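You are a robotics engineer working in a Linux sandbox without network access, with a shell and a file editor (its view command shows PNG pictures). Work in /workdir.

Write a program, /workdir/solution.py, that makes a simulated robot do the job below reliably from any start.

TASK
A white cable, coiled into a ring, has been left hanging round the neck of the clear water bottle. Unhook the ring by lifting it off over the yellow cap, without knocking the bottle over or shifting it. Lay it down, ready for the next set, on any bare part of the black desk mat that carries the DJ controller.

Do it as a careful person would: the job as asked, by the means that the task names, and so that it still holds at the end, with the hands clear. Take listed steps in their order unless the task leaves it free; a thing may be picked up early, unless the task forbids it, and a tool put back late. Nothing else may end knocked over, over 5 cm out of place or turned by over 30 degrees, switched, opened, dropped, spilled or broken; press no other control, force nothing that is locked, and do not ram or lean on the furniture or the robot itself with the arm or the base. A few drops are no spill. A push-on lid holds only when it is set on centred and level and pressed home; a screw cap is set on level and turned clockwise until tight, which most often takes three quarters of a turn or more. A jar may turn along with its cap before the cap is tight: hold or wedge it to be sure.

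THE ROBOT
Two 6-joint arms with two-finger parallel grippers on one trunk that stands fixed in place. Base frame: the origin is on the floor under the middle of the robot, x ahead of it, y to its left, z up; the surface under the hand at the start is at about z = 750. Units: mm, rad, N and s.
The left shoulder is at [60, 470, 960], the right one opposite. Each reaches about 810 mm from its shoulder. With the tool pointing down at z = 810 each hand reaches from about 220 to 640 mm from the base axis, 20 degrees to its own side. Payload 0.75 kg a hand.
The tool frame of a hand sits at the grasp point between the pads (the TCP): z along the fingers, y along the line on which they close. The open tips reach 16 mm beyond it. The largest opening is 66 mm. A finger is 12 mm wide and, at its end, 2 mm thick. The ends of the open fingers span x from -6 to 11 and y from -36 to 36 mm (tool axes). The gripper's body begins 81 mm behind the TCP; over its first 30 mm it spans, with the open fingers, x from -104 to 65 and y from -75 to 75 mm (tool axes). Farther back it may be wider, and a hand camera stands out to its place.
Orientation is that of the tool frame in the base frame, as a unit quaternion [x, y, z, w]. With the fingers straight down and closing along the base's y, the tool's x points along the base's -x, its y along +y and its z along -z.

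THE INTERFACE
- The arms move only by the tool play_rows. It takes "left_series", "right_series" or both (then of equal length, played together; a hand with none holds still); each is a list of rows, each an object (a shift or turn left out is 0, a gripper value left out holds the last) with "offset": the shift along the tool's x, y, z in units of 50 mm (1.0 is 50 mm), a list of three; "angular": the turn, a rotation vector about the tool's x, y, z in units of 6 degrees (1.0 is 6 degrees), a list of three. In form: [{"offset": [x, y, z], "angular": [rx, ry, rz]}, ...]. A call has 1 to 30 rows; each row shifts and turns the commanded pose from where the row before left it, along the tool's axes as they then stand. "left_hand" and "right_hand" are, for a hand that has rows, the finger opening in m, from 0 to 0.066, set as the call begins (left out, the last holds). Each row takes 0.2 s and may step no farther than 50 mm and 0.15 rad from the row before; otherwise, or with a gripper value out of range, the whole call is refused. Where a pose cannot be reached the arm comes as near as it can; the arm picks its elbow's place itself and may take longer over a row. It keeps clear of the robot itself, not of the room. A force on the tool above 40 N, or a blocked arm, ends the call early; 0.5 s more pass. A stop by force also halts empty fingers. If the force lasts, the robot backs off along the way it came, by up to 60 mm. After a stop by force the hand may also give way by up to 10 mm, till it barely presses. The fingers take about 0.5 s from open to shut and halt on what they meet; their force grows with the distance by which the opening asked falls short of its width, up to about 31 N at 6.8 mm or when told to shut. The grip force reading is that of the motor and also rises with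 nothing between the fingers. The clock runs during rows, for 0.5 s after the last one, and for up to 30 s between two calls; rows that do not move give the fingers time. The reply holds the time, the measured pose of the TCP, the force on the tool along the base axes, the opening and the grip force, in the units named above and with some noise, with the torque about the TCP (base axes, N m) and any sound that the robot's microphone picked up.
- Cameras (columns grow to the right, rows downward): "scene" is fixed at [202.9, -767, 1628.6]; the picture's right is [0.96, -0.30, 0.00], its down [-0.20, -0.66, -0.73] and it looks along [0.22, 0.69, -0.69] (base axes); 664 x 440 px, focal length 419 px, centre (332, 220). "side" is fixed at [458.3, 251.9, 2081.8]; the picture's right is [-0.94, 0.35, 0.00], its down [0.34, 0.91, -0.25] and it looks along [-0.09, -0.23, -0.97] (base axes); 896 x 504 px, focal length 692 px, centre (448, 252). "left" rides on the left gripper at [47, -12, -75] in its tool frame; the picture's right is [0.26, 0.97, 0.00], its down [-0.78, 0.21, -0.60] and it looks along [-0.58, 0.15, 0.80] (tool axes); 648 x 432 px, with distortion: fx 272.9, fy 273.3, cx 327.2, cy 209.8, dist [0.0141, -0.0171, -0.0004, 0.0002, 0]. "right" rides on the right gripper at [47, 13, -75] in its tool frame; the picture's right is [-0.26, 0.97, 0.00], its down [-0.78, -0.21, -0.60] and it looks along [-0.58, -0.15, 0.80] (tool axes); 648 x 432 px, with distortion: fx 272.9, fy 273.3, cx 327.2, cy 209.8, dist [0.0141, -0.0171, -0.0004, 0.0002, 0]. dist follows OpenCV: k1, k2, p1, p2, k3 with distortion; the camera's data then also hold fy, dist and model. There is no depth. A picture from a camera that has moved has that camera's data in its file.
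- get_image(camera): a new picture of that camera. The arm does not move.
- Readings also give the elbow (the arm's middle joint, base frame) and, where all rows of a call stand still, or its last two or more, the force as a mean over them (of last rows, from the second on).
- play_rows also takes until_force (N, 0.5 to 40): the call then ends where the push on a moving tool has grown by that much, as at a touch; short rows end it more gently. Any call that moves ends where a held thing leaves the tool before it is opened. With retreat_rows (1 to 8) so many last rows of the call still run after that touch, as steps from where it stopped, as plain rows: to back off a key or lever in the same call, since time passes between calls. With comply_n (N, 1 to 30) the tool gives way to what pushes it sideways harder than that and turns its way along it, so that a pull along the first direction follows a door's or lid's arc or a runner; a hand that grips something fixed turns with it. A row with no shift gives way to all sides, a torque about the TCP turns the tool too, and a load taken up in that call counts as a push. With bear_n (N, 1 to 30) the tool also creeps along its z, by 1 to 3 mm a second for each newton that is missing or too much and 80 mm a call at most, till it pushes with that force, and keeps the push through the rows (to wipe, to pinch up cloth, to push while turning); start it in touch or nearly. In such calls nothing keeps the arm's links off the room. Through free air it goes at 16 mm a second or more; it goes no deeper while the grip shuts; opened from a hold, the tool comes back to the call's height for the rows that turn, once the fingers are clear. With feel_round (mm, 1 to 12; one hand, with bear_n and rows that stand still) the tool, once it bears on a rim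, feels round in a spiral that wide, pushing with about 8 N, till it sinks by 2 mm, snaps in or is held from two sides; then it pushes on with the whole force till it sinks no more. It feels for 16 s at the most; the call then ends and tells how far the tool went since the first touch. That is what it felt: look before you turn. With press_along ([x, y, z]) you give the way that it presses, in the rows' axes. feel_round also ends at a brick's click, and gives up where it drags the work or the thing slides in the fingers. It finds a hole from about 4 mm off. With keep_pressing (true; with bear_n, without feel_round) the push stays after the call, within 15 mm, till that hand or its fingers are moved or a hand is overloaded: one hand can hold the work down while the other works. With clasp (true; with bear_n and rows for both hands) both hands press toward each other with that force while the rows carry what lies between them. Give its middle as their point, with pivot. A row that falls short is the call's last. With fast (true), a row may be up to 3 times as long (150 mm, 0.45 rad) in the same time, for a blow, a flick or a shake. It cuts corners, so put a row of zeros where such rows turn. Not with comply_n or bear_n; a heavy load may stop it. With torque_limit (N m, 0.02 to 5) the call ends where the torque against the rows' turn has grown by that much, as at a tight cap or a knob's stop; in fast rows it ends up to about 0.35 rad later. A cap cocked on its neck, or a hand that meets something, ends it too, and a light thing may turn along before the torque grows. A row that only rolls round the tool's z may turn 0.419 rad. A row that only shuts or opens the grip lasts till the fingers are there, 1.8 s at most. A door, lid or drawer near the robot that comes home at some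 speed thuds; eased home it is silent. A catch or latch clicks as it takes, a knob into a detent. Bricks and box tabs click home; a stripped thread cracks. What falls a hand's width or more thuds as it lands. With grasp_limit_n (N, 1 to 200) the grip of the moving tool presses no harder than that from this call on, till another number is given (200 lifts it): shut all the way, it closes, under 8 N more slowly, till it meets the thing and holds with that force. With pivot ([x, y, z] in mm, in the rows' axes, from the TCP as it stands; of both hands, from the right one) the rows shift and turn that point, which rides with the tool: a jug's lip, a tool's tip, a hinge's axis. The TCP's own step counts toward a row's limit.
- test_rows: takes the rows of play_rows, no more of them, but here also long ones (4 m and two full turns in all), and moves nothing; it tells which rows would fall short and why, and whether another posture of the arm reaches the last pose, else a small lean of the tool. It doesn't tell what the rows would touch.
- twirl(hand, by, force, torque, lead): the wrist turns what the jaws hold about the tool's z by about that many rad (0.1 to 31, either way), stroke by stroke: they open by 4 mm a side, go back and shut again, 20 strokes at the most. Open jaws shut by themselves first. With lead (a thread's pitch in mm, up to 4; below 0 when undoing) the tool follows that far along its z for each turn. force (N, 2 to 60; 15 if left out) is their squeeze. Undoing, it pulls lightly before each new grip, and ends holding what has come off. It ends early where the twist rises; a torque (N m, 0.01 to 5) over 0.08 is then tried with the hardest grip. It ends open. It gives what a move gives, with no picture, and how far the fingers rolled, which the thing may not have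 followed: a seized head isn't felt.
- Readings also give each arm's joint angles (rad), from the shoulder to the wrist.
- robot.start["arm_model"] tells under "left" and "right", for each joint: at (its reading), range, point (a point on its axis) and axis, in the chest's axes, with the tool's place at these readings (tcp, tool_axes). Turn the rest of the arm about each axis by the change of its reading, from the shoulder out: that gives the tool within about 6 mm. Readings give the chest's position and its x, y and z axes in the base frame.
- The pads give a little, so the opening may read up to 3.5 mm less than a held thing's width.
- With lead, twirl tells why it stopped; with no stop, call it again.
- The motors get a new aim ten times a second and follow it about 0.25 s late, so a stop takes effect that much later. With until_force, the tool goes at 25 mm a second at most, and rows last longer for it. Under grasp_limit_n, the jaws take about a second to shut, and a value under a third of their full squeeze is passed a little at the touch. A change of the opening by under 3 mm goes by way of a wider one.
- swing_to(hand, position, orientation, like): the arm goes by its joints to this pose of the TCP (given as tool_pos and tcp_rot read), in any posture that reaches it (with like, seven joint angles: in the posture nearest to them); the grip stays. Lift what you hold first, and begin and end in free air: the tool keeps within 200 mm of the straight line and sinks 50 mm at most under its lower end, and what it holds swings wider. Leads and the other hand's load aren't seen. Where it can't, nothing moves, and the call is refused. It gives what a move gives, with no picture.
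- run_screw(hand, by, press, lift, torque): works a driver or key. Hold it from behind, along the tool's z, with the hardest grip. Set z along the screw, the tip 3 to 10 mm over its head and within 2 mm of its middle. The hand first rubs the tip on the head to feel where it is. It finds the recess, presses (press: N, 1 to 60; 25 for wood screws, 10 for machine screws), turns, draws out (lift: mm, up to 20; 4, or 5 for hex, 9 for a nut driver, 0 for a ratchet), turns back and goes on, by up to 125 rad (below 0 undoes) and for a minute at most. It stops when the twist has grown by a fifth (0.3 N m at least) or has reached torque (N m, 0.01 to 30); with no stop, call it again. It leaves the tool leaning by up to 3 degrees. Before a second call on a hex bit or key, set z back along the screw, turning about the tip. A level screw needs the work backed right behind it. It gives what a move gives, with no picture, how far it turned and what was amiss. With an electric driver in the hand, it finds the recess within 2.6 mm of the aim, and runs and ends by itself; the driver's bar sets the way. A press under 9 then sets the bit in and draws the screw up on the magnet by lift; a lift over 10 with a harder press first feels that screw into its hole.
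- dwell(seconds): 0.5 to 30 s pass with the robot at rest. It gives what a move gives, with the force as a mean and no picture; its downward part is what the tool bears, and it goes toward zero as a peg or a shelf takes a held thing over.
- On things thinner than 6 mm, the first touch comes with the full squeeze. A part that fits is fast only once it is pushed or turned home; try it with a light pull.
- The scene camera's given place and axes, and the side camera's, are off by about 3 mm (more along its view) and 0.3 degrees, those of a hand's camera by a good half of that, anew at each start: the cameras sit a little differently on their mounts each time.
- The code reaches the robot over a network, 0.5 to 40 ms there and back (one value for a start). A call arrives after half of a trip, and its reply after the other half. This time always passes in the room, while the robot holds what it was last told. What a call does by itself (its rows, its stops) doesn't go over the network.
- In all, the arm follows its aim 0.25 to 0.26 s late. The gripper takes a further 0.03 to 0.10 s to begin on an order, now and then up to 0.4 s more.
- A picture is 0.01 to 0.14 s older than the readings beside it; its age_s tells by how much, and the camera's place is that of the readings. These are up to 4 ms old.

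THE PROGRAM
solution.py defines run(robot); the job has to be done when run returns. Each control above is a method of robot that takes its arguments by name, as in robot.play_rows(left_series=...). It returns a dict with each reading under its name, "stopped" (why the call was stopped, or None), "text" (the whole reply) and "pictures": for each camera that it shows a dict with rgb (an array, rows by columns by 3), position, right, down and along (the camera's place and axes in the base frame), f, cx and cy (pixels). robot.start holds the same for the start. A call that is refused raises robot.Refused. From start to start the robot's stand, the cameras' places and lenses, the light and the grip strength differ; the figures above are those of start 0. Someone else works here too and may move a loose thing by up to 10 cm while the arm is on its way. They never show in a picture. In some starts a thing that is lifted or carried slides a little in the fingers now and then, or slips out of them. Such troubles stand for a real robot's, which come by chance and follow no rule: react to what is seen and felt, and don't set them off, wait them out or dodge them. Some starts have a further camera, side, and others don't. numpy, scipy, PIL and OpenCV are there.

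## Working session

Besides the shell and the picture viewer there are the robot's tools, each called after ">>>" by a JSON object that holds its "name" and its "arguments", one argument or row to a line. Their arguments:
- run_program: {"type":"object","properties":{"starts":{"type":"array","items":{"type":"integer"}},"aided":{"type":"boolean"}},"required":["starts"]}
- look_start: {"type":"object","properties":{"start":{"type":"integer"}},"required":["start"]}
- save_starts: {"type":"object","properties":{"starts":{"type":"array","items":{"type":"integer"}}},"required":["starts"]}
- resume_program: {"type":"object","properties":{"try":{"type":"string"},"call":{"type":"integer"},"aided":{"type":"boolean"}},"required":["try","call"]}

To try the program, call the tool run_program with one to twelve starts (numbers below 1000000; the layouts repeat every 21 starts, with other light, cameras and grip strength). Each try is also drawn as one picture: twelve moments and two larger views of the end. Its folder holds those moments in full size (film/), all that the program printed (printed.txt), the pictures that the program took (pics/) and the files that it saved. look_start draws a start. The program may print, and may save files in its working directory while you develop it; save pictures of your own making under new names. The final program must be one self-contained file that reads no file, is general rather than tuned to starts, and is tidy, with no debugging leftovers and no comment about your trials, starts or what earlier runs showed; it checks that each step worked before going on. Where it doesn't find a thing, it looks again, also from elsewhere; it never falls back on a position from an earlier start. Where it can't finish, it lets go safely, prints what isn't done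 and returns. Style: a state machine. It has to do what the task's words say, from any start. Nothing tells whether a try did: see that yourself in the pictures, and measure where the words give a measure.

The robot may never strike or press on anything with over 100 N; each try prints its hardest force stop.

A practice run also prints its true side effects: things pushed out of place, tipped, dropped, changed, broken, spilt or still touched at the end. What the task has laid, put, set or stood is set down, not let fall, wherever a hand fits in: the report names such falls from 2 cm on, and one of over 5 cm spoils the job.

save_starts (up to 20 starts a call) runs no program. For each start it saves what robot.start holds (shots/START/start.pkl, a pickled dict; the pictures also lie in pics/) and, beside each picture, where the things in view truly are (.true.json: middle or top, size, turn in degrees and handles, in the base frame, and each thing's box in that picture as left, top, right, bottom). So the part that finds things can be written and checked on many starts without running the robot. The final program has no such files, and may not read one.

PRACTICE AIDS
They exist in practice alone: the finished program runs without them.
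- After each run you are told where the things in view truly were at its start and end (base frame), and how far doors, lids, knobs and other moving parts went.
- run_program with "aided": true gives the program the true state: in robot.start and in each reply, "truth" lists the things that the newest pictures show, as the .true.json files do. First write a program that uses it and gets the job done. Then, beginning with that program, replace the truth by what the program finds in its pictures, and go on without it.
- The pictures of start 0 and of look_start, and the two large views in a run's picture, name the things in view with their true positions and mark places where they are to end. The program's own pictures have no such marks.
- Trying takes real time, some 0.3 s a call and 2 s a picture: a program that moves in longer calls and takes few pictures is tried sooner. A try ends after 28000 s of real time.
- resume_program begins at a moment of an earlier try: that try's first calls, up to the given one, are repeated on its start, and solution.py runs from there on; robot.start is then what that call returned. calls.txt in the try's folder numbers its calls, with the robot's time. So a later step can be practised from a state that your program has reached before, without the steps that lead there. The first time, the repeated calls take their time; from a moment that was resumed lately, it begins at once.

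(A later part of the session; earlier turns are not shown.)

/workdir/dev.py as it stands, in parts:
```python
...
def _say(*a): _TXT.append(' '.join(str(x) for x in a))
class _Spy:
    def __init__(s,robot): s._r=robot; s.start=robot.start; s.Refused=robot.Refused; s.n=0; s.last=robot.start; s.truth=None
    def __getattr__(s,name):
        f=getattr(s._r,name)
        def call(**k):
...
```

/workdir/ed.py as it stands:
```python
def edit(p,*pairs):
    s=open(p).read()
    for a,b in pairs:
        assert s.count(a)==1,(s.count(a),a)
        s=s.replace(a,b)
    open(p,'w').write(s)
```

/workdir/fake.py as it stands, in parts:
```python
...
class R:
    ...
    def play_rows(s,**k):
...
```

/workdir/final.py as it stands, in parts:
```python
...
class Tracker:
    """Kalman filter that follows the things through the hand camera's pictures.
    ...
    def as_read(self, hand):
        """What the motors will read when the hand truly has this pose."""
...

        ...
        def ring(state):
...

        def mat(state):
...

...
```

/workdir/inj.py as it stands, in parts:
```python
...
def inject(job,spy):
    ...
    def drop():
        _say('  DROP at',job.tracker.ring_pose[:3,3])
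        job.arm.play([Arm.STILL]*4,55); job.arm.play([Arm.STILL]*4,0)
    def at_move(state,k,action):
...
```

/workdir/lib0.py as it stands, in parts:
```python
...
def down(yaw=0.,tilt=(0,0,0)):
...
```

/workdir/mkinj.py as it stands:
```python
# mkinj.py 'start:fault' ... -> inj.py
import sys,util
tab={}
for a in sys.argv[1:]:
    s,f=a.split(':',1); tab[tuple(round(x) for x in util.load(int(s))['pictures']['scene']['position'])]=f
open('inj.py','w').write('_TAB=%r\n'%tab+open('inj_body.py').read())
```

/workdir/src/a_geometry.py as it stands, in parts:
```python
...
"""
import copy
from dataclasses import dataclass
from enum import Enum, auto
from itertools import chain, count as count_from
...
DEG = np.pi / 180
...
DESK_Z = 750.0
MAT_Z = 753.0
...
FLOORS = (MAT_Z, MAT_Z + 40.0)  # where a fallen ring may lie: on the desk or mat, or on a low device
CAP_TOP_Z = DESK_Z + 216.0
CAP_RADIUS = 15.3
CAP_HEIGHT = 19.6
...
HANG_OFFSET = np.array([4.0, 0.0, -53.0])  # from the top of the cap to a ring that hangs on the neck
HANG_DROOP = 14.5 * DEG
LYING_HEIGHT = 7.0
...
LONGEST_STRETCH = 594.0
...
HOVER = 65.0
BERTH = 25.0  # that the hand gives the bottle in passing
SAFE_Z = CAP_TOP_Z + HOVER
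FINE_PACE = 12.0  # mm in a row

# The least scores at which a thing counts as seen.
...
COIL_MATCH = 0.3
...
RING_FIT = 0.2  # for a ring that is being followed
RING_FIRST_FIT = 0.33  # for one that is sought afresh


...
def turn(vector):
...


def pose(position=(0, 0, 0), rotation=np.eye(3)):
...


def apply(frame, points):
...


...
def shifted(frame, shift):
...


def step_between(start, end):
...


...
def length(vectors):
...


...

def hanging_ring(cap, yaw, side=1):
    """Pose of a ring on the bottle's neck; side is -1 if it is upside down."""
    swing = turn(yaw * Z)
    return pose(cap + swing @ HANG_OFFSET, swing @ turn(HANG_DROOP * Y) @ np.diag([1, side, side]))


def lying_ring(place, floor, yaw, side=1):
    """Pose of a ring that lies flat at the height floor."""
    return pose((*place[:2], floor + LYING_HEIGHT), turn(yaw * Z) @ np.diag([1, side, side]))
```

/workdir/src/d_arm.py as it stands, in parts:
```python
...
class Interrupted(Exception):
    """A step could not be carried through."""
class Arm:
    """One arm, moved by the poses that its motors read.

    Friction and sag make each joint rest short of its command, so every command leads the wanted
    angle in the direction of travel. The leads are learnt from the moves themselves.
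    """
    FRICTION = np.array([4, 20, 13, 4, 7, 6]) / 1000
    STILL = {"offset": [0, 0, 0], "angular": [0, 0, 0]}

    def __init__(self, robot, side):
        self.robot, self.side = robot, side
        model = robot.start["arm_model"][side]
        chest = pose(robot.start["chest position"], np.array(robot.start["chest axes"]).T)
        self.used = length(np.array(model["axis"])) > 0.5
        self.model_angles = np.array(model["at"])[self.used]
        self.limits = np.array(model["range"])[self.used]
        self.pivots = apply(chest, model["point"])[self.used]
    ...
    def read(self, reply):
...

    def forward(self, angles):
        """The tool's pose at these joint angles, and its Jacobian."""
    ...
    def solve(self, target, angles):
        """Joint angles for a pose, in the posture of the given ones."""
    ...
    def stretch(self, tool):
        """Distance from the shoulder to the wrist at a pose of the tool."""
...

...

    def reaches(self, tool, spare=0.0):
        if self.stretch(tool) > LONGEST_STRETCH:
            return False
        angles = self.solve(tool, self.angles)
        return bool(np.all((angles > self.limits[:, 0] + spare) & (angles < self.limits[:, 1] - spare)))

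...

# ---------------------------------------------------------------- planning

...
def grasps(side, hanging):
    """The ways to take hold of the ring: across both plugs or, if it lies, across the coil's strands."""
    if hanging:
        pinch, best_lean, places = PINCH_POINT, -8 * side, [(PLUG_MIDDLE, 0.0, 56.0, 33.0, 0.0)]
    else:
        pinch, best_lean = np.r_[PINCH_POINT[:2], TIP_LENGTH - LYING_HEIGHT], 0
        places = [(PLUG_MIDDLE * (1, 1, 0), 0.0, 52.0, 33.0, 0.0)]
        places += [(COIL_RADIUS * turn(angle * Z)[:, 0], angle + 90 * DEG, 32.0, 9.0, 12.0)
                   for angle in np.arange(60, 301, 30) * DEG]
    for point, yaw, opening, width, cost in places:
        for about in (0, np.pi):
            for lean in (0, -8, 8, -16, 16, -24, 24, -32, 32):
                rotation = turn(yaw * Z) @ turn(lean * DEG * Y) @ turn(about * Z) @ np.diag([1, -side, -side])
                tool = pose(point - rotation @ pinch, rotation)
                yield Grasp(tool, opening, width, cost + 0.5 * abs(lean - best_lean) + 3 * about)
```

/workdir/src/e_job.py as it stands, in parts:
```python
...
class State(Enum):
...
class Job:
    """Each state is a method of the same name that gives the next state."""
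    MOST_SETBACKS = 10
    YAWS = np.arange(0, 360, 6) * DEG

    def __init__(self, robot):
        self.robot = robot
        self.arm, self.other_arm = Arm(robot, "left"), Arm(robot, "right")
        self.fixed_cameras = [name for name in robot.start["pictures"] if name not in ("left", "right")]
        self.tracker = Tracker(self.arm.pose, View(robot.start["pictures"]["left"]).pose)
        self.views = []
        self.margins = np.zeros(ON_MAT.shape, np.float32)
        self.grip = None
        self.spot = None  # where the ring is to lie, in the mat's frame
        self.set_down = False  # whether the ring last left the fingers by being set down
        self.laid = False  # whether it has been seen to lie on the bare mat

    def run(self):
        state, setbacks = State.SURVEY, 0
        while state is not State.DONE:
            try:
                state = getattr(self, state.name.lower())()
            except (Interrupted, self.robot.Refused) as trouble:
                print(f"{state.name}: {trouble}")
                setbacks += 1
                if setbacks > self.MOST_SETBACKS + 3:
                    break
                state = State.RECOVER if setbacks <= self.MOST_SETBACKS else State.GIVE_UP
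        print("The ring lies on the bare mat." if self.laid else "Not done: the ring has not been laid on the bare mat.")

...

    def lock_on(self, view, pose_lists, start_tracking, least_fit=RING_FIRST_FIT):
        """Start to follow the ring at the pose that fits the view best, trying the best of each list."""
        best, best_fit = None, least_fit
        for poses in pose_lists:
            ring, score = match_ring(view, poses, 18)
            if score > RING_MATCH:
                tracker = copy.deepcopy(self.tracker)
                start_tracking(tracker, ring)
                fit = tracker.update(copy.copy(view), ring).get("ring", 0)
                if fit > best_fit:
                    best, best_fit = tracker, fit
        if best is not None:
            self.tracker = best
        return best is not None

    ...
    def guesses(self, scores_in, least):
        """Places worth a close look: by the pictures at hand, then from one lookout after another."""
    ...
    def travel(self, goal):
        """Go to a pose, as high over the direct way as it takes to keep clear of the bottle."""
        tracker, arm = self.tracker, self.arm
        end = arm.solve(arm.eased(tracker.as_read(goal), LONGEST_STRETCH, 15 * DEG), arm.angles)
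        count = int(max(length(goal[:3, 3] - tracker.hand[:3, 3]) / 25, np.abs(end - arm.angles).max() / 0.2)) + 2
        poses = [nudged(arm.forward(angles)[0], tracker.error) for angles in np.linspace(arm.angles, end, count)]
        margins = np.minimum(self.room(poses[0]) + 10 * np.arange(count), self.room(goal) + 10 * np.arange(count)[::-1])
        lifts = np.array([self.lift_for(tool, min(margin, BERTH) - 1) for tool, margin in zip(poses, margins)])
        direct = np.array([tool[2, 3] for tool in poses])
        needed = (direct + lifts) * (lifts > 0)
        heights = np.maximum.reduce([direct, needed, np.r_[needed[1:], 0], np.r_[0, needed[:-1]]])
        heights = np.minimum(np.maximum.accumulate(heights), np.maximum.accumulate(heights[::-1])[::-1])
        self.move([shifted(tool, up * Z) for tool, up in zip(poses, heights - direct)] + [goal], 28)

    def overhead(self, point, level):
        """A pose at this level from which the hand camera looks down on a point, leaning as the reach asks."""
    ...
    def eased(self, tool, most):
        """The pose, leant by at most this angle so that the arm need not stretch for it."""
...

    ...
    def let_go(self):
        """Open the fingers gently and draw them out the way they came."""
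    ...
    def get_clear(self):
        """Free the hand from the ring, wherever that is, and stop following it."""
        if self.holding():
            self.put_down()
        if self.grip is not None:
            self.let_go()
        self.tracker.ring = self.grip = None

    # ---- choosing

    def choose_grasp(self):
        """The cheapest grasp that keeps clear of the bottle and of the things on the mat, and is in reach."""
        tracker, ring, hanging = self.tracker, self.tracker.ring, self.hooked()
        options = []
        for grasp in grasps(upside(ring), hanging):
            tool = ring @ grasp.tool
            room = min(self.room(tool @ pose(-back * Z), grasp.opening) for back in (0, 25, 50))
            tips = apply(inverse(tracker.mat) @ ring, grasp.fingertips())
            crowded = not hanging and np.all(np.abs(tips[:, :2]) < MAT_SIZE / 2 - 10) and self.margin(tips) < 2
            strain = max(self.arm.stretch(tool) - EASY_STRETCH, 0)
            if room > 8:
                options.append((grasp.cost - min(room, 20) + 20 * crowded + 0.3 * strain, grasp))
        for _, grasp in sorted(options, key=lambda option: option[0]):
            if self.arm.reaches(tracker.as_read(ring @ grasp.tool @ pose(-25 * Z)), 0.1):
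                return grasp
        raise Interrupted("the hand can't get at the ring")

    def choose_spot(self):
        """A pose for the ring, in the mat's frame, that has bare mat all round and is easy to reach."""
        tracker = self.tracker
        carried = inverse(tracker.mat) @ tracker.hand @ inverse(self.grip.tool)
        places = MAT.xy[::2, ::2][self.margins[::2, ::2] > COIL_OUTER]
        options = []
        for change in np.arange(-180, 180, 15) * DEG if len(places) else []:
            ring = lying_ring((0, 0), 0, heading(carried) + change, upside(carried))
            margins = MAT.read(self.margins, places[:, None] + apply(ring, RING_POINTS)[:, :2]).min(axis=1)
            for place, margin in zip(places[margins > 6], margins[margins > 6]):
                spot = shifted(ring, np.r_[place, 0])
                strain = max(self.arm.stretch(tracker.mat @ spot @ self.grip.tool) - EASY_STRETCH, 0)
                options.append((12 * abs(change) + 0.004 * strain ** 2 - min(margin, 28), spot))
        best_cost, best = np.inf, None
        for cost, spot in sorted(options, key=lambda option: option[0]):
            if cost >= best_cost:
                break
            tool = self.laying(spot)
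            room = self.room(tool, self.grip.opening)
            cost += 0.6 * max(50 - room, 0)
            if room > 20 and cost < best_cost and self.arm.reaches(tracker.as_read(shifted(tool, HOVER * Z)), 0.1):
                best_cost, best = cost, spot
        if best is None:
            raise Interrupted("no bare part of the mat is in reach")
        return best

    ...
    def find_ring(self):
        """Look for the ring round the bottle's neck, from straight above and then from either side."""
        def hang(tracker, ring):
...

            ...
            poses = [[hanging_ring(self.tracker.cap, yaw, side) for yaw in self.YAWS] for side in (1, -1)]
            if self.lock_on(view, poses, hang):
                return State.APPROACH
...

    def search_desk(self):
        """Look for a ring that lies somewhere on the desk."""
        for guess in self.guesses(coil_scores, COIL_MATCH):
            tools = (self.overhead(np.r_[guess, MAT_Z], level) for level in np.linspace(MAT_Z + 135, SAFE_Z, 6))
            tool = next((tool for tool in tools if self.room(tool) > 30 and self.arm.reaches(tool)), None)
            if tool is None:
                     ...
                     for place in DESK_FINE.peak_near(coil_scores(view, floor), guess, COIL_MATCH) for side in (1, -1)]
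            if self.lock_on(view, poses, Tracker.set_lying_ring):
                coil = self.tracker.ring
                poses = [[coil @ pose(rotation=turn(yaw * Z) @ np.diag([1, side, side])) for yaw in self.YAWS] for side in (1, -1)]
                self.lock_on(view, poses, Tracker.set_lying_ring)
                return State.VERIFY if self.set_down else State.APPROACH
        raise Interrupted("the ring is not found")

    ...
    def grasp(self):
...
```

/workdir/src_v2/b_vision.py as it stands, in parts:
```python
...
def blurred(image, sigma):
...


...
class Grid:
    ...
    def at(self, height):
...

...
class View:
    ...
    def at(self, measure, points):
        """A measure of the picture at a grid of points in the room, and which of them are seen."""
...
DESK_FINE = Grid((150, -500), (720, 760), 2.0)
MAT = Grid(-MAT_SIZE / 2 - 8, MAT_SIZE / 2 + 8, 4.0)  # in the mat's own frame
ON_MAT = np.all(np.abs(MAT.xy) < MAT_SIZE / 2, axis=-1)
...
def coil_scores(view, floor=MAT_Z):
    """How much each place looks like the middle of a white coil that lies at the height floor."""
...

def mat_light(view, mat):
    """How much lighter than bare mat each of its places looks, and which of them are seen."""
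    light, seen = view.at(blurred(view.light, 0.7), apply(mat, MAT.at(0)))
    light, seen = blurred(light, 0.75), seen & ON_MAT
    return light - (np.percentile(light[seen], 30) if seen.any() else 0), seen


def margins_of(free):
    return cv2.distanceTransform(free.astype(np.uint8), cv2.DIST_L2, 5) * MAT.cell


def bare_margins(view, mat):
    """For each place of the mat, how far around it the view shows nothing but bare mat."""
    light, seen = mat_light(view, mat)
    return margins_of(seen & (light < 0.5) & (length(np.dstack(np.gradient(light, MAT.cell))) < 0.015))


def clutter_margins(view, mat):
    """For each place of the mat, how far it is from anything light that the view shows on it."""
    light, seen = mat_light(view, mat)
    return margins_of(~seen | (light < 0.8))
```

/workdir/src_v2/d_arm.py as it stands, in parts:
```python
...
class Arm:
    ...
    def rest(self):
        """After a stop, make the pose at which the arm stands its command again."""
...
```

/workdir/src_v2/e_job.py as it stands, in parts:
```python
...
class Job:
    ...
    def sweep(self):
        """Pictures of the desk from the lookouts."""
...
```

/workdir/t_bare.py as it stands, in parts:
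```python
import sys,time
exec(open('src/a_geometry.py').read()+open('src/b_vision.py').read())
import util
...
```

View /workdir/start0/pics/000_side.png

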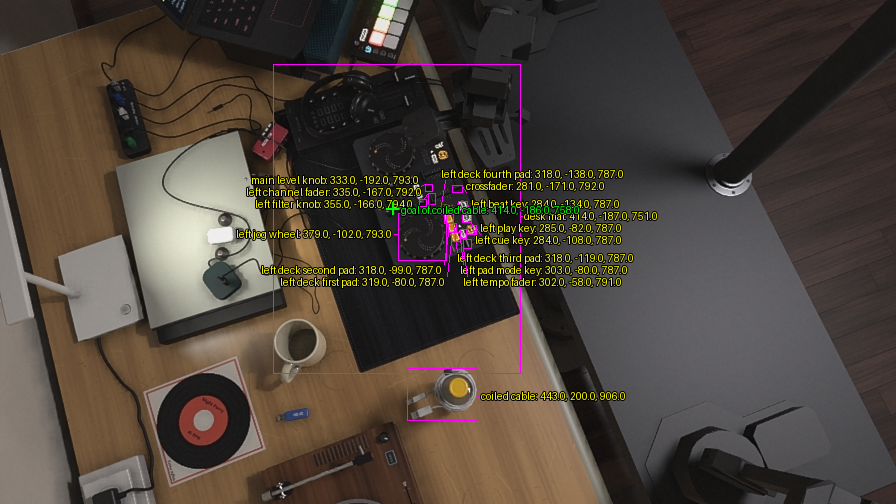

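```bash
cd /workdir && rm -rf src_v3 && cp -r src src_v3 && python - <<'E'
from ed import edit
edit('src/a_geometry.py',
("import copy\nfrom dataclasses","import copy\nfrom collections import Counter\nfrom dataclasses"),
("CAP_TOP_Z = DESK_Z + 216.0\n","STRAY_RADIUS = 260.0  # how far from where it was lost a ring is sought\nCAP_TOP_Z = DESK_Z + 216.0\n"),
("SAFE_Z = CAP_TOP_Z + HOVER\n","SAFE_Z = CAP_TOP_Z + HOVER\nCRUISE_Z = DESK_Z + 170.0  # at which the hand clears everything near it but the bottle\n"),
("RING_FIRST_FIT = 0.33  # for one that is sought afresh\n","HANGING_FIT = 0.33  # for one that is sought on the neck\nLYING_FIT = 0.42  # for one that is sought on the desk\n"),
('''def hanging_ring(cap, yaw, side=1):
    """Pose of a ring on the bottle's neck; side is -1 if it is upside down."""
    swing = turn(yaw * Z)
    return pose(cap + swing @ HANG_OFFSET, swing @ turn(HANG_DROOP * Y) @ np.diag([1, side, side]))


def lying_ring(place, floor, yaw, side=1):
    """Pose of a ring that lies flat at the height floor."""
    return pose((*place[:2], floor + LYING_HEIGHT), turn(yaw * Z) @ np.diag([1, side, side]))
''','''def spun(yaw, side):
    """A turn about z; side is -1 to turn the thing upside down as well, else 1."""
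    return turn(yaw * Z) @ np.diag([1, side, side])


def hanging_ring(cap, yaw, side):
    """Pose of a ring on the bottle's neck."""
    swing = turn(yaw * Z)
    return pose(cap + swing @ HANG_OFFSET, swing @ turn(HANG_DROOP * Y) @ spun(0, side))


def lying_ring(place, floor, yaw, side):
    """Pose of a ring that lies flat at the height floor."""
    return pose((*place[:2], floor + LYING_HEIGHT), spun(yaw, side))
'''))
edit('src/b_vision.py',
('''def mat_light(view, mat):
    """How much lighter than bare mat each of its places looks, and which of them are seen."""
    light, seen = view.at(blurred(view.light, 0.7), apply(mat, MAT.at(0)))
    light, seen = blurred(light, 0.75), seen & ON_MAT
    return light - (np.percentile(light[seen], 30) if seen.any() else 0), seen


def margins_of(free):
    return cv2.distanceTransform(free.astype(np.uint8), cv2.DIST_L2, 5) * MAT.cell


def bare_margins(view, mat):
    """For each place of the mat, how far around it the view shows nothing but bare mat."""
    light, seen = mat_light(view, mat)
    return margins_of(seen & (light < 0.5) & (length(np.dstack(np.gradient(light, MAT.cell))) < 0.015))


def clutter_margins(view, mat):
    """For each place of the mat, how far it is from anything light that the view shows on it."""
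    light, seen = mat_light(view, mat)
    return margins_of(~seen | (light < 0.8))
''','''def bare_margins(view, mat):
    """For each place of the mat, how far around it the view shows nothing but bare mat."""
    light, seen = view.at(blurred(view.light, 0.7), apply(mat, MAT.at(0)))
    light, seen = blurred(light, 0.75), seen & ON_MAT
    dark = light < (np.percentile(light[seen], 30) if seen.any() else 0) + 0.5
    even = length(np.dstack(np.gradient(light, MAT.cell))) < 0.015
    return cv2.distanceTransform((seen & dark & even).astype(np.uint8), cv2.DIST_L2, 5) * MAT.cell
'''))
s=open('src/d_arm.py').read()
a=s.index("    def reaches(self"); b=s.index("# ---------------------------------------------------------------- planning")
s=s[:a]+'''    def sweep(self, start, end, pace):
        """Poses, at most pace mm apart, on the way from one set of joint angles to another."""
        speeds = np.array([self.forward(angles)[1] @ (end - start) for angles in np.linspace(start, end, 4)])
        count = max(*length(speeds[:, :3]) / pace, *length(speeds[:, 3:]) / 0.12, *np.abs(end - start) / 0.12)
        return [self.forward(angles)[0] for angles in np.linspace(start, end, int(count) + 2)[1:]]

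    def series(self, aims):
        """The rows that lead the command through some poses, as the robot's controls take them."""
        rows = []
        for start, end in zip([self.aim, *aims], aims):
            shift, spin = step_between(start, end).reshape(2, 3) @ start[:3, :3]
            rows.append({"offset": np.round(shift / 50, 7).tolist(), "angular": np.round(spin / (6 * DEG), 7).tolist()})
        return {f"{self.side}_series": rows}

    def reaches(self, *poses, spare=0.0):
        """Whether the arm can go through the poses with this angle to spare in its joints."""
        way = [self.angles]
        for tool in poses:
            if self.stretch(tool) > LONGEST_STRETCH:
                return False
            way.extend(np.linspace(way[-1], self.solve(tool, way[-1]), 7)[1:])
            if np.any((way[-1] < self.limits[:, 0] + spare) | (way[-1] > self.limits[:, 1] - spare)):
                return False
        reply = self.robot.test_rows(**self.series([self.forward(angles)[0] for angles in way[1:]]))
        return "fall short" not in reply["text"]

    def halt(self, reason):
        self.aim, self.ways = self.pose, np.zeros(6)
        raise Interrupted(reason)

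    def play(self, aims, opening=None):
        hand = {} if opening is None else {f"{self.side}_hand": opening / 1000}
        for first in range(0, len(aims), 30):
            part = aims[first:first + 30]
            reply = self.robot.play_rows(**self.series(part), **hand)
            self.read(reply)
            if reply["stopped"] or "out of reach" in reply["text"]:
                self.halt(reply["stopped"] or "the arm has fallen short")
            self.aim = part[-1]

    def grip(self, opening):
        self.play([self.aim] * 3, opening)

    def follow(self, poses, pace, learn=True):
        """Go through the poses, by at most pace mm in a row."""
        poses = [self.eased(tool, LONGEST_STRETCH, 15 * DEG) for tool in poses]
        if any(self.stretch(tool) > LONGEST_STRETCH + 6 for tool in poses):
            raise Interrupted("a pose is out of reach")
        aims, angles = [], self.angles
        command = self.solve(self.aim, angles)
        for tool in poses:
            wanted = self.solve(tool, angles)
            driven = np.abs(wanted - angles) > 0.0015
            self.ways = np.where(driven, np.sign(wanted - angles), self.ways)
            lead = self.sag + self.ways * self.friction
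            if np.abs(angles + lead - command).max() > 0.01:
                aims += self.sweep(command, angles + lead, 35)
                command = angles + lead
            aims += self.sweep(command, wanted + lead, pace)
            angles, command = wanted, wanted + lead
        slow = pace <= FINE_PACE
        self.play(aims if slow else aims + aims[-1:] * 2)
        if length(self.pose[:3, 3] - poses[-1][:3, 3]) > 35:
            self.halt("the arm has not followed its command")
        if learn and slow:
            short = np.clip(angles - self.angles, -0.02, 0.02) * driven
            self.sag = np.clip(self.sag + 0.5 * short, -self.MOST_SAG, self.MOST_SAG)
            self.friction = np.clip(self.friction + 0.25 * self.ways * short, 0.4 * self.FRICTION, 1.6 * self.FRICTION)


'''+s[b:]
open('src/d_arm.py','w').write(s)
edit('src/d_arm.py',('''    STILL = {"offset": [0, 0, 0], "angular": [0, 0, 0]}\n''','''    MOST_SAG = 0.045\n'''),
("rotation = turn(yaw * Z) @ turn(lean * DEG * Y) @ turn(about * Z) @ np.diag([1, -side, -side])","rotation = turn(yaw * Z) @ turn(lean * DEG * Y) @ spun(about, -side)"))
edit('src/e_job.py',
("    MOST_SETBACKS = 10\n","    MOST_SETBACKS = 4  # in any one state\n"),
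('''        self.set_down = False  # whether the ring last''','''        self.lost_at = None  # where the ring was when it was last followed
        self.set_down = False  # whether the ring last'''),
("state, setbacks = State.SURVEY, 0","state, setbacks = State.SURVEY, Counter()"),
('''                setbacks += 1
                if setbacks > self.MOST_SETBACKS + 3:
                    break
                state = State.RECOVER if setbacks <= self.MOST_SETBACKS else State.GIVE_UP
''','''                setbacks[state] += 1
                retry, last_resort = (state, State.DONE) if state is State.GIVE_UP else (State.RECOVER, State.GIVE_UP)
                state = retry if setbacks[state] < self.MOST_SETBACKS else last_resort
'''),
("least_fit=RING_FIRST_FIT","least_fit"),
("if self.lock_on(view, poses, hang):","if self.lock_on(view, poses, hang, HANGING_FIT):"),
('''        """Go to a pose, as high over the direct way as it takes to keep clear of the bottle."""''',
 '''        """Go to a pose, as high over the direct way as it takes to keep clear of the bottle and the rest."""'''),
('''        direct = np.array([tool[2, 3] for tool in poses])
        needed = (direct + lifts) * (lifts > 0)
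        heights = np.maximum.reduce([direct, needed, np.r_[needed[1:], 0], np.r_[0, needed[:-1]]])
''','''        places, direct = np.array(poses)[:, :2, 3], np.array(poses)[:, 2, 3]
        ramps = np.minimum(*(direct[i] + 2 * length(places - places[i]) for i in (0, -1))).clip(max=CRUISE_Z)
        needed = (direct + lifts) * (lifts > 0)
        heights = np.maximum.reduce([direct, ramps, needed, np.r_[needed[1:], 0], np.r_[0, needed[:-1]]])
'''),
('''            self.let_go()
        self.tracker.ring = self.grip = None''','''            self.let_go()
        if self.tracker.ring is not None:
            self.lost_at = self.tracker.ring[:3, 3]
        self.tracker.ring = self.grip = None'''),
("            if self.arm.reaches(tracker.as_read(ring @ grasp.tool @ pose(-25 * Z)), 0.1):",
 "            way_in = (tracker.as_read(ring @ grasp.tool @ pose(-back * Z)) for back in (25, -3))\n            if self.arm.reaches(*way_in, spare=0.1):"),
("            if room > 20 and cost < best_cost and self.arm.reaches(tracker.as_read(shifted(tool, HOVER * Z)), 0.1):",
 "            way_down = (tracker.as_read(shifted(tool, up * Z)) for up in (HOVER, 0))\n            if room > 20 and cost < best_cost and self.arm.reaches(*way_down, spare=0.1):"),
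('''        """Look for a ring that lies somewhere on the desk."""
        for guess in self.guesses(coil_scores, COIL_MATCH):
            tools = (self.overhead(np.r_[guess, MAT_Z], level) for level in np.linspace(MAT_Z + 135, SAFE_Z, 6))
''','''        """Look for a ring that lies on the desk, round the place where it was lost or else round the bottle."""
        middle = self.tracker.cap if self.lost_at is None else self.lost_at
        near = length(DESK_FINE.xy - middle[:2]) < STRAY_RADIUS
        for guess in self.guesses(lambda view: coil_scores(view) * near, COIL_MATCH):
            tools = (self.overhead(np.r_[guess, MAT_Z], level) for level in np.linspace(CRUISE_Z, SAFE_Z, 5))
'''),
('''            if self.lock_on(view, poses, Tracker.set_lying_ring):
                coil = self.tracker.ring
                poses = [[coil @ pose(rotation=turn(yaw * Z) @ np.diag([1, side, side])) for yaw in self.YAWS] for side in (1, -1)]
                self.lock_on(view, poses, Tracker.set_lying_ring)
''','''            if self.lock_on(view, poses, Tracker.set_lying_ring, LYING_FIT):
                poses = [[self.tracker.ring @ pose(rotation=spun(yaw, side)) for yaw in self.YAWS] for side in (1, -1)]
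                self.lock_on(view, poses, Tracker.set_lying_ring, LYING_FIT)
'''))
s=open('inj_body.py').read()
s=s.replace("job.arm.play([Arm.STILL]*4,55); job.arm.play([Arm.STILL]*4,0)","job.arm.play([job.arm.aim]*4,55); job.arm.play([job.arm.aim]*4,0)").replace("Arm.STILL","{'offset':[0,0,0]}")
open('inj_body.py','w').write(s)
edit('dev.py',("            else:\n                s.last=r\n","            elif name=='test_rows':\n                if 'short' in r['text']: _say('  test',s.n,r['text'][:160])\n            else:\n                s.last=r\n"))
E
python mkinj.py '26:dropat,30,80,990,10,-50' '22:dropat,-90,-20,990,-30,60' '28:dropat,-60,-60,985,0,0' '29:drop,carry,1,0.7' '30:none' && ./mk.sh inj.py; awk 'length>120{print FILENAME": "FNR": "length}' src/*.py
```

```text
1406 solution.py
src/e_job.py: 51: 121
```

>>> {"name": "run_program", "arguments": {
  "starts": [26,22,28,29,30],
  "aided": true
}}

```text
start 26: the program ran to its end; ended at 283 s after 175 calls; force stops 1, the hardest at 40 N; side effects: none; picture: runs/016_start26/film.png
truly, at the start (base frame, mm): coiled cable middle [393.0, 150.0, 906.0], turned 1.0 degrees; desk mat middle [364.0, -237.0, 751.0], turned -90.0 degrees; lid middle [370.0, 150.0, 960.0], turned -90.0 degrees; water bottle middle [370.0, 150.0, 856.0], turned -90.0 degrees; left treble knob middle [350.0, -217.0, 794.0], turned to -0.0 degrees (shut -140.0, open 140.0); browse knob middle [368.0, -243.0, 794.0], turned to -0.0 degrees (shut 0.0, open 360.0); left gain knob middle [373.0, -217.0, 794.0], turned to 40.0 degrees (shut -140.0, open 140.0); left bass knob middle [328.0, -216.0, 794.0], turned to -0.0 degrees (shut -140.0, open 140.0); headphone level knob middle [326.0, -242.0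, 793.0], turned to -0.0 degrees (shut -140.0, open 140.0); right treble knob middle [350.0, -269.0, 794.0], turned to -0.0 degrees (shut -140.0, open 140.0); right gain knob middle [372.0, -269.0, 794.0], turned to 40.0 degrees (shut -140.0, open 140.0); left filter knob middle [305.0, -216.0, 794.0], turned to -0.0 degrees (shut -140.0, open 140.0); right bass knob middle [327.0, -268.0, 794.0], turned to -0.0 degrees (shut -140.0, open 140.0); left load key middle [347.0, -236.0, 787.0], slid to -0.0 (shut 0.0, open 2.0); right load key middle [347.0, -249.0, 787.0], slid to -0.0 (shut 0.0, open 2.0); right filter knob middle [305.0, -268.0, 794.0], turned to -0.0 degrees (shut -140.0, open 140.0)
truly, at the end (base frame, mm): coiled cable middle [463.0, -65.0, 760.0], turned -84.0 degrees; desk mat middle [365.0, -237.0, 751.0], turned -90.0 degrees; lid middle [370.0, 149.0, 960.0], turned -89.0 degrees; water bottle middle [370.0, 149.0, 856.0], turned -89.0 degrees; speaker volume down key middle [327.0, -688.0, 817.0], slid to -0.0 (shut 0.0, open 2.0); speaker volume up key middle [318.0, -701.0, 817.0], slid to -0.0 (shut 0.0, open 2.0); speaker pairing key middle [308.0, -713.0, 817.0], slid to -0.0 (shut 0.0, open 2.0); speaker power key middle [299.0, -726.0, 817.0], slid to -0.0 (shut 0.0, open 2.0); sixth sample pad middle [225.0, -605.0, 774.0], slid to -0.0 (shut 0.0, open 2.0); seventh sample pad middle [205.0, -630.0, 774.0], slid to -0.0 (shut 0.0, open 2.0); second sample pad middle [249.0, -623.0, 774.0], slid to -0.0 (shut 0.0, open 2.0); third sample pad middle [229.0, -649.0, 774.0], slid to -0.0 (shut 0.0, open 2.0); fifth sample pad middle [245.0, -579.0, 774.0], slid to -0.0 (shut 0.0, open 2.0); first sample pad middle [269.0, -597.0, 774.0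], slid to -0.0 (shut 0.0, open 2.0); eighth sample pad middle [185.0, -656.0, 774.0], slid to -0.0 (shut 0.0, open 2.0); roll mode key middle [273.0, -641.0, 774.0], slid to -0.0 (shut 0.0, open 2.0)
truly, parts that move: left treble knob turns from -140 (shut) to 140 (open) degrees: -0 at the start, -0 to -0 on the way, -0 at the end; browse knob turns from 0 (shut) to 360 (open) degrees: -0 at the start, -0 to -0 on the way, -0 at the end; left gain knob turns from -140 (shut) to 140 (open) degrees: 40 at the start, 40 to 40 on the way, 40 at the end; left bass knob turns from -140 (shut) to 140 (open) degrees: -0 at the start, -0 to -0 on the way, -0 at the end; headphone level knob turns from -140 (shut) to 140 (open) degrees: -0 at the start, -0 to -0 on the way, -0 at the end; right treble knob turns from -140 (shut) to 140 (open) degrees: -0 at the start, -0 to -0 on the way, -0 at the end; right gain knob turns from -140 (shut) to 140 (open) degrees: 40 at the start, 40 to 40 on the way, 40 at the end; left filter knob turns from -140 (shut) to 140 (open) degrees: -0 at the start, -0 to -0 on the way, -0 at the end
FAULT ['dropat,30,80,990,10,-50']
CARRY: injected: the held thing left the tool
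APPROACH: stopped in row 4 (left hand): the force on the tool passed its limit at 40 N (the readings are from after the stop); the commanded pose is now the measured one
The ring lies on the bare mat.

start 22: the program ran to its end; ended at 589 s after 608 calls; force stops 7, the hardest at 51 N; side effects: usb cable was dropped, not set down; picture: runs/016_start22/film.png
truly, at the start (base frame, mm): coiled cable middle [393.0, 100.0, 906.0], turned 1.0 degrees; desk mat middle [364.0, -287.0, 751.0], turned -90.0 degrees; lid middle [370.0, 100.0, 960.0], turned -90.0 degrees; water bottle middle [370.0, 100.0, 856.0], turned -90.0 degrees; left tempo fader middle [252.0, -158.0, 791.0], slid to 18.0 (shut 0.0, open 36.0); left jog wheel middle [329.0, -202.0, 793.0], turned to -0.0 degrees (shut 0.0, open 360.0); left deck first pad middle [269.0, -180.0, 787.0], slid to -0.0 (shut 0.0, open 2.0); left pad mode key middle [253.0, -180.0, 787.0], slid to -0.0 (shut 0.0, open 2.0); left filter knob middle [305.0, -266.0, 794.0], turned to -0.0 degrees (shut -140.0, open 140.0); left deck second pad middle [268.0, -199.0, 787.0], slid to -0.0 (shut 0.0, open 2.0); left bass knob middle [328.0, -266.0, 794.0], turned to -0.0 degrees (shut -140.0, open 140.0); left deck third pad middle [268.0, -219.0, 787.0], slid to -0.0 (shut 0.0, open 2.0); left channel fader middle [285.0, -267.0, 792.0], slid to 36.0 (shut 0.0, open 36.0); left play key middle [235.0, -182.0, 787.0], slid to -0.0 (shut 0.0, open 2.0); left deck fourth pad middle [268.0, -238.0, 787.0], slid to -0.0 (shut 0.0, open 2.0); left treble knob middle [350.0, -267.0, 794.0], turned to -0.0 degrees (shut -140.0, open 140.0)
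truly, at the end (base frame, mm): coiled cable middle [207.0, 266.0, 757.0], turned 84.0 degrees; desk mat middle [364.0, -287.0, 751.0], turned -90.0 degrees; slim mixer right fader middle [263.0, -535.0, 792.0], slid to 4.2 (shut 0.0, open 42.0); slim mixer crossfader middle [238.0, -524.0, 792.0], slid to 36.0 (shut 0.0, open 36.0); speaker volume down key middle [327.0, -738.0, 817.0], slid to -0.0 (shut 0.0, open 2.0); fifth sample pad middle [245.0, -629.0, 774.0], slid to -0.0 (shut 0.0, open 2.0); fourth bank key middle [255.0, -600.0, 773.0], slid to -0.0 (shut 0.0, open 2.0); speaker volume up key middle [318.0, -751.0, 817.0], slid to -0.0 (shut 0.0, open 2.0); sixth sample pad middle [225.0, -655.0, 774.0], slid to -0.0 (shut 0.0, open 2.0); third bank key middle [269.0, -610.0, 773.0], slid to -0.0 (shut 0.0, open 2.0); first sample pad middle [269.0, -647.0, 774.0], slid to -0.0 (shut 0.0, open 2.0); second bank key middle [282.0, -620.0, 774.0], slid to -0.0 (shut 0.0, open 2.0); speaker pairing key middle [308.0, -763.0, 817.0], slid to -0.0 (shut 0.0, open 2.0); second sample pad middle [249.0, -673.0, 774.0], slid to -0.0 (shut 0.0, open 2.0); first bank key middle [295.0, -630.0, 774.0], slid to -0.0 (shut 0.0, open 2.0); sample level knob middle [314.0, -645.0, 779.0], turned to 30.0 degrees (shut -140.0, open 140.0)
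truly, parts that move: left tempo fader slides from 0 (shut) to 36 (open) mm: 18 at the start, 18 to 18 on the way, 18 at the end; left jog wheel turns from 0 (shut) to 360 (open) degrees: -0 at the start, -0 to -0 on the way, -0 at the end; left deck first pad slides from 0 (shut) to 2 (open) mm: -0 at the start, -0 to -0 on the way, -0 at the end; left pad mode key slides from 0 (shut) to 2 (open) mm: -0 at the start, -0 to -0 on the way, -0 at the end; left filter knob turns from -140 (shut) to 140 (open) degrees: -0 at the start, -0 to -0 on the way, -0 at the end; left deck second pad slides from 0 (shut) to 2 (open) mm: -0 at the start, -0 to -0 on the way, -0 at the end; left bass knob turns from -140 (shut) to 140 (open) degrees: -0 at the start, -0 to -0 on the way, -0 at the end; left deck third pad slides from 0 (shut) to 2 (open) mm: -0 at the start, -0 to -0 on the way, -0 at the end
FAULT ['dropat,-90,-20,990,-30,60']
CARRY: injected: the held thing left the tool
GRASP: stopped in row 1 (left hand): the force on the tool passed its limit at 51 N (the readings are from after the stop); the commanded pose is now the measured one
GRASP: stopped in row 1 (left hand): the force on the tool passed its limit at 48 N (the readings are from after the stop); the commanded pose is now the measured one
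GRASP: stopped in row 1 (left hand): the force on the tool passed its limit at 44 N (the readings are from after the stop); the commanded pose is now the measured one
APPROACH: stopped in row 2 (left hand): the force on the tool passed its limit at 40 N (the readings are from after the stop); the commanded pose is now the measured one
APPROACH: stopped in row 2 (left hand): the force on the tool passed its limit at 40 N (the readings are from after the stop); the commanded pose is now the measured one
APPROACH: stopped in row 3 (left hand): the force on the tool passed its limit at 40 N (the readings are from after the stop); the commanded pose is now the measured one
APPROACH: stopped in row 3 (left hand): the force on the tool passed its limit at 44 N (the readings are from after the stop); the commanded pose is now the measured one
Not done: the ring has not been laid on the bare mat.

start 28: the program ran to its end; ended at 163 s after 123 calls; force stops 0; side effects: none; picture: runs/016_start28/film.png
truly, at the start (base frame, mm): coiled cable middle [393.0, 100.0, 906.0], turned 1.0 degrees; desk mat middle [364.0, -287.0, 751.0], turned -90.0 degrees; lid middle [370.0, 100.0, 960.0], turned -90.0 degrees; water bottle middle [370.0, 100.0, 856.0], turned -90.0 degrees; left gain knob middle [373.0, -267.0, 794.0], turned to 40.0 degrees (shut -140.0, open 140.0); browse knob middle [368.0, -293.0, 794.0], turned to -0.0 degrees (shut 0.0, open 360.0); left treble knob middle [350.0, -267.0, 794.0], turned to -0.0 degrees (shut -140.0, open 140.0); left bass knob middle [328.0, -266.0, 794.0], turned to -0.0 degrees (shut -140.0, open 140.0); headphone level knob middle [326.0, -292.0, 793.0], turned to -0.0 degrees (shut -140.0, open 140.0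); right gain knob middle [372.0, -319.0, 794.0], turned to 40.0 degrees (shut -140.0, open 140.0); right treble knob middle [350.0, -319.0, 794.0], turned to -0.0 degrees (shut -140.0, open 140.0); left filter knob middle [305.0, -266.0, 794.0], turned to -0.0 degrees (shut -140.0, open 140.0); right bass knob middle [327.0, -318.0, 794.0], turned to -0.0 degrees (shut -140.0, open 140.0); left load key middle [347.0, -286.0, 787.0], slid to -0.0 (shut 0.0, open 2.0); right load key middle [347.0, -300.0, 787.0], slid to -0.0 (shut 0.0, open 2.0); right filter knob middle [305.0, -318.0, 794.0], turned to -0.0 degrees (shut -140.0, open 140.0)
truly, at the end (base frame, mm): coiled cable middle [288.0, -65.0, 760.0], turned 4.0 degrees; desk mat middle [365.0, -287.0, 751.0], turned -90.0 degrees; lid middle [370.0, 100.0, 960.0], turned -90.0 degrees; water bottle middle [370.0, 100.0, 856.0], turned -90.0 degrees; slim mixer right fader middle [263.0, -536.0, 792.0], slid to 4.1 (shut 0.0, open 42.0); slim mixer crossfader middle [238.0, -524.0, 792.0], slid to 36.0 (shut 0.0, open 36.0); speaker volume down key middle [327.0, -738.0, 817.0], slid to -0.0 (shut 0.0, open 2.0); fifth sample pad middle [245.0, -629.0, 774.0], slid to -0.0 (shut 0.0, open 2.0); speaker volume up key middle [317.0, -751.0, 817.0], slid to -0.0 (shut 0.0, open 2.0); fourth bank key middle [255.0, -600.0, 773.0], slid to -0.0 (shut 0.0, open 2.0); sixth sample pad middle [225.0, -655.0, 774.0], slid to -0.0 (shut 0.0, open 2.0); third bank key middle [268.0, -610.0, 773.0], slid to -0.0 (shut 0.0, open 2.0); first sample pad middle [269.0, -647.0, 774.0], slid to -0.0 (shut 0.0, open 2.0); second bank key middle [282.0, -620.0, 774.0], slid to -0.0 (shut 0.0, open 2.0); speaker pairing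 key middle [308.0, -763.0, 817.0], slid to -0.0 (shut 0.0, open 2.0); second sample pad middle [249.0, -673.0, 774.0], slid to -0.0 (shut 0.0, open 2.0)
truly, parts that move: left gain knob turns from -140 (shut) to 140 (open) degrees: 40 at the start, 40 to 40 on the way, 40 at the end; browse knob turns from 0 (shut) to 360 (open) degrees: -0 at the start, -0 to -0 on the way, -0 at the end; left treble knob turns from -140 (shut) to 140 (open) degrees: -0 at the start, -0 to -0 on the way, -0 at the end; left bass knob turns from -140 (shut) to 140 (open) degrees: -0 at the start, -0 to -0 on the way, 0 at the end; headphone level knob turns from -140 (shut) to 140 (open) degrees: -0 at the start, -0 to -0 on the way, -0 at the end; right gain knob turns from -140 (shut) to 140 (open) degrees: 40 at the start, 40 to 40 on the way, 40 at the end; right treble knob turns from -140 (shut) to 140 (open) degrees: -0 at the start, -0 to -0 on the way, -0 at the end; left filter knob turns from -140 (shut) to 140 (open) degrees: -0 at the start, -0 to -0 on the way, 0 at the end
FAULT ['dropat,-60,-60,985,0,0']
CARRY: injected: the held thing left the tool
The ring lies on the bare mat.

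start 29: the program ran to its end; ended at 224 s after 160 calls; force stops 0; side effects: none; picture: runs/016_start29/film.png
truly, at the start (base frame, mm): coiled cable middle [393.0, 150.0, 906.0], turned 1.0 degrees; desk mat middle [364.0, -237.0, 751.0], turned -90.0 degrees; lid middle [370.0, 150.0, 960.0], turned -90.0 degrees; water bottle middle [370.0, 150.0, 856.0], turned -90.0 degrees; left treble knob middle [350.0, -217.0, 794.0], turned to -0.0 degrees (shut -140.0, open 140.0); left bass knob middle [328.0, -216.0, 794.0], turned to -0.0 degrees (shut -140.0, open 140.0); browse knob middle [368.0, -243.0, 794.0], turned to -0.0 degrees (shut 0.0, open 360.0); left gain knob middle [373.0, -217.0, 794.0], turned to 40.0 degrees (shut -140.0, open 140.0); headphone level knob middle [326.0, -242.0, 793.0], turned to -0.0 degrees (shut -140.0, open 140.0); left filter knob middle [305.0, -216.0, 794.0], turned to -0.0 degrees (shut -140.0, open 140.0); right treble knob middle [350.0, -269.0, 794.0], turned to -0.0 degrees (shut -140.0, open 140.0); right bass knob middle [327.0, -268.0, 794.0], turned to -0.0 degrees (shut -140.0, open 140.0); right gain knob middle [372.0, -269.0, 794.0], turned to 40.0 degrees (shut -140.0, open 140.0); left load key middle [347.0, -236.0, 787.0], slid to -0.0 (shut 0.0, open 2.0); right load key middle [347.0, -249.0, 787.0], slid to -0.0 (shut 0.0, open 2.0); right filter knob middle [305.0, -268.0, 794.0], turned to -0.0 degrees (shut -140.0, open 140.0)
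truly, at the end (base frame, mm): coiled cable middle [358.0, -37.0, 760.0], turned 7.0 degrees; desk mat middle [365.0, -237.0, 751.0], turned -90.0 degrees; lid middle [370.0, 150.0, 960.0], turned -90.0 degrees; water bottle middle [370.0, 150.0, 856.0], turned -90.0 degrees; speaker volume down key middle [327.0, -688.0, 817.0], slid to -0.0 (shut 0.0, open 2.0); speaker volume up key middle [318.0, -701.0, 817.0], slid to -0.0 (shut 0.0, open 2.0); speaker pairing key middle [308.0, -713.0, 817.0], slid to -0.0 (shut 0.0, open 2.0); speaker power key middle [299.0, -726.0, 817.0], slid to -0.0 (shut 0.0, open 2.0); second sample pad middle [249.0, -623.0, 774.0], slid to -0.0 (shut 0.0, open 2.0); sixth sample pad middle [225.0, -605.0, 774.0], slid to -0.0 (shut 0.0, open 2.0); third sample pad middle [229.0, -649.0, 774.0], slid to -0.0 (shut 0.0, open 2.0); seventh sample pad middle [205.0, -630.0, 774.0], slid to -0.0 (shut 0.0, open 2.0); first sample pad middle [269.0, -597.0, 774.0], slid to -0.0 (shut 0.0, open 2.0); roll mode key middle [273.0, -641.0, 774.0], slid to -0.0 (shut 0.0, open 2.0); fifth sample pad middle [245.0, -579.0, 774.0], slid to -0.0 (shut 0.0, open 2.0); cues mode key middle [253.0, -667.0, 774.0], slid to -0.0 (shut 0.0, open 2.0)
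truly, parts that move: left treble knob turns from -140 (shut) to 140 (open) degrees: -0 at the start, -0 to -0 on the way, 0 at the end; left bass knob turns from -140 (shut) to 140 (open) degrees: -0 at the start, -0 to -0 on the way, 0 at the end; browse knob turns from 0 (shut) to 360 (open) degrees: -0 at the start, -0 to -0 on the way, -0 at the end; left gain knob turns from -140 (shut) to 140 (open) degrees: 40 at the start, 40 to 40 on the way, 40 at the end; headphone level knob turns from -140 (shut) to 140 (open) degrees: -0 at the start, -0 to -0 on the way, -0 at the end; left filter knob turns from -140 (shut) to 140 (open) degrees: -0 at the start, -0 to -0 on the way, 0 at the end; right treble knob turns from -140 (shut) to 140 (open) degrees: -0 at the start, -0 to -0 on the way, -0 at the end; right bass knob turns from -140 (shut) to 140 (open) degrees: -0 at the start, -0 to -0 on the way, -0 at the end
FAULT ['drop,carry,1,0.7']
CARRY: injected: the held thing left the tool
APPROACH: the ring is not where it was
The ring lies on the bare mat.

start 30: the program ran to its end; ended at 85 s after 65 calls; force stops 0; side effects: none; picture: runs/016_start30/film.png
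truly, at the start (base frame, mm): coiled cable middle [443.0, 200.0, 906.0], turned 1.0 degrees; desk mat middle [414.0, -187.0, 751.0], turned -90.0 degrees; lid middle [420.0, 200.0, 960.0], turned -90.0 degrees; left jog wheel middle [379.0, -102.0, 793.0], turned to -0.0 degrees (shut 0.0, open 360.0); left deck third pad middle [318.0, -119.0, 787.0], slid to -0.0 (shut 0.0, open 2.0); left filter knob middle [355.0, -166.0, 794.0], turned to -0.0 degrees (shut -140.0, open 140.0); left deck second pad middle [318.0, -99.0, 787.0], slid to -0.0 (shut 0.0, open 2.0); left channel fader middle [335.0, -167.0, 792.0], slid to 36.0 (shut 0.0, open 36.0); left deck fourth pad middle [318.0, -138.0, 787.0], slid to -0.0 (shut 0.0, open 2.0); left deck first pad middle [319.0, -80.0, 787.0], slid to -0.0 (shut 0.0, open 2.0); left pad mode key middle [303.0, -80.0, 787.0], slid to -0.0 (shut 0.0, open 2.0); left bass knob middle [378.0, -166.0, 794.0], turned to -0.0 degrees (shut -140.0, open 140.0); left cue key middle [284.0, -108.0, 787.0], slid to -0.0 (shut 0.0, open 2.0); left tempo fader middle [302.0, -58.0, 791.0], slid to 18.0 (shut 0.0, open 36.0); left beat key middle [284.0, -134.0, 787.0], slid to -0.0 (shut 0.0, open 2.0); left play key middle [285.0, -82.0, 787.0], slid to -0.0 (shut 0.0, open 2.0)
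truly, at the end (base frame, mm): coiled cable middle [343.0, 18.0, 760.0], turned 2.0 degrees; desk mat middle [415.0, -187.0, 751.0], turned -90.0 degrees; lid middle [420.0, 200.0, 960.0], turned -90.0 degrees; water bottle middle [420.0, 200.0, 856.0], turned -90.0 degrees; speaker power key middle [349.0, -676.0, 817.0], slid to -0.0 (shut 0.0, open 2.0); speaker pairing key middle [358.0, -663.0, 817.0], slid to -0.0 (shut 0.0, open 2.0); speaker volume up key middle [367.0, -651.0, 817.0], slid to -0.0 (shut 0.0, open 2.0); speaker volume down key middle [377.0, -638.0, 817.0], slid to -0.0 (shut 0.0, open 2.0); eighth sample pad middle [235.0, -606.0, 774.0], slid to -0.0 (shut 0.0, open 2.0); pad controller tap key middle [223.0, -634.0, 773.0], slid to -0.0 (shut 0.0, open 2.0); pad controller shift key middle [210.0, -624.0, 773.0], slid to -0.0 (shut 0.0, open 2.0); pad controller mute key middle [237.0, -644.0, 773.0], slid to -0.0 (shut 0.0, open 2.0); loop length knob middle [269.0, -669.0, 779.0], turned to 0.0 degrees (shut -140.0, open 140.0); fourth sample pad middle [259.0, -625.0, 774.0], slid to -0.0 (shut 0.0, open 2.0); pad controller stop key middle [250.0, -654.0, 773.0], slid to -0.0 (shut 0.0, open 2.0); seventh sample pad middle [255.0, -580.0, 774.0], slid to -0.0 (shut 0.0, open 2.0)
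truly, parts that move: left jog wheel turns from 0 (shut) to 360 (open) degrees: -0 at the start, -0 to -0 on the way, 0 at the end; left deck third pad slides from 0 (shut) to 2 (open) mm: -0 at the start, -0 to -0 on the way, -0 at the end; left filter knob turns from -140 (shut) to 140 (open) degrees: -0 at the start, -0 to -0 on the way, 0 at the end; left deck second pad slides from 0 (shut) to 2 (open) mm: -0 at the start, -0 to -0 on the way, -0 at the end; left channel fader slides from 0 (shut) to 36 (open) mm: 36 at the start, 36 to 36 on the way, 36 at the end; left deck fourth pad slides from 0 (shut) to 2 (open) mm: -0 at the start, -0 to -0 on the way, -0 at the end; left deck first pad slides from 0 (shut) to 2 (open) mm: -0 at the start, -0 to -0 on the way, -0 at the end; left pad mode key slides from 0 (shut) to 2 (open) mm: -0 at the start, -0 to -0 on the way, -0 at the end
FAULT ['none']
The ring lies on the bare mat.
```

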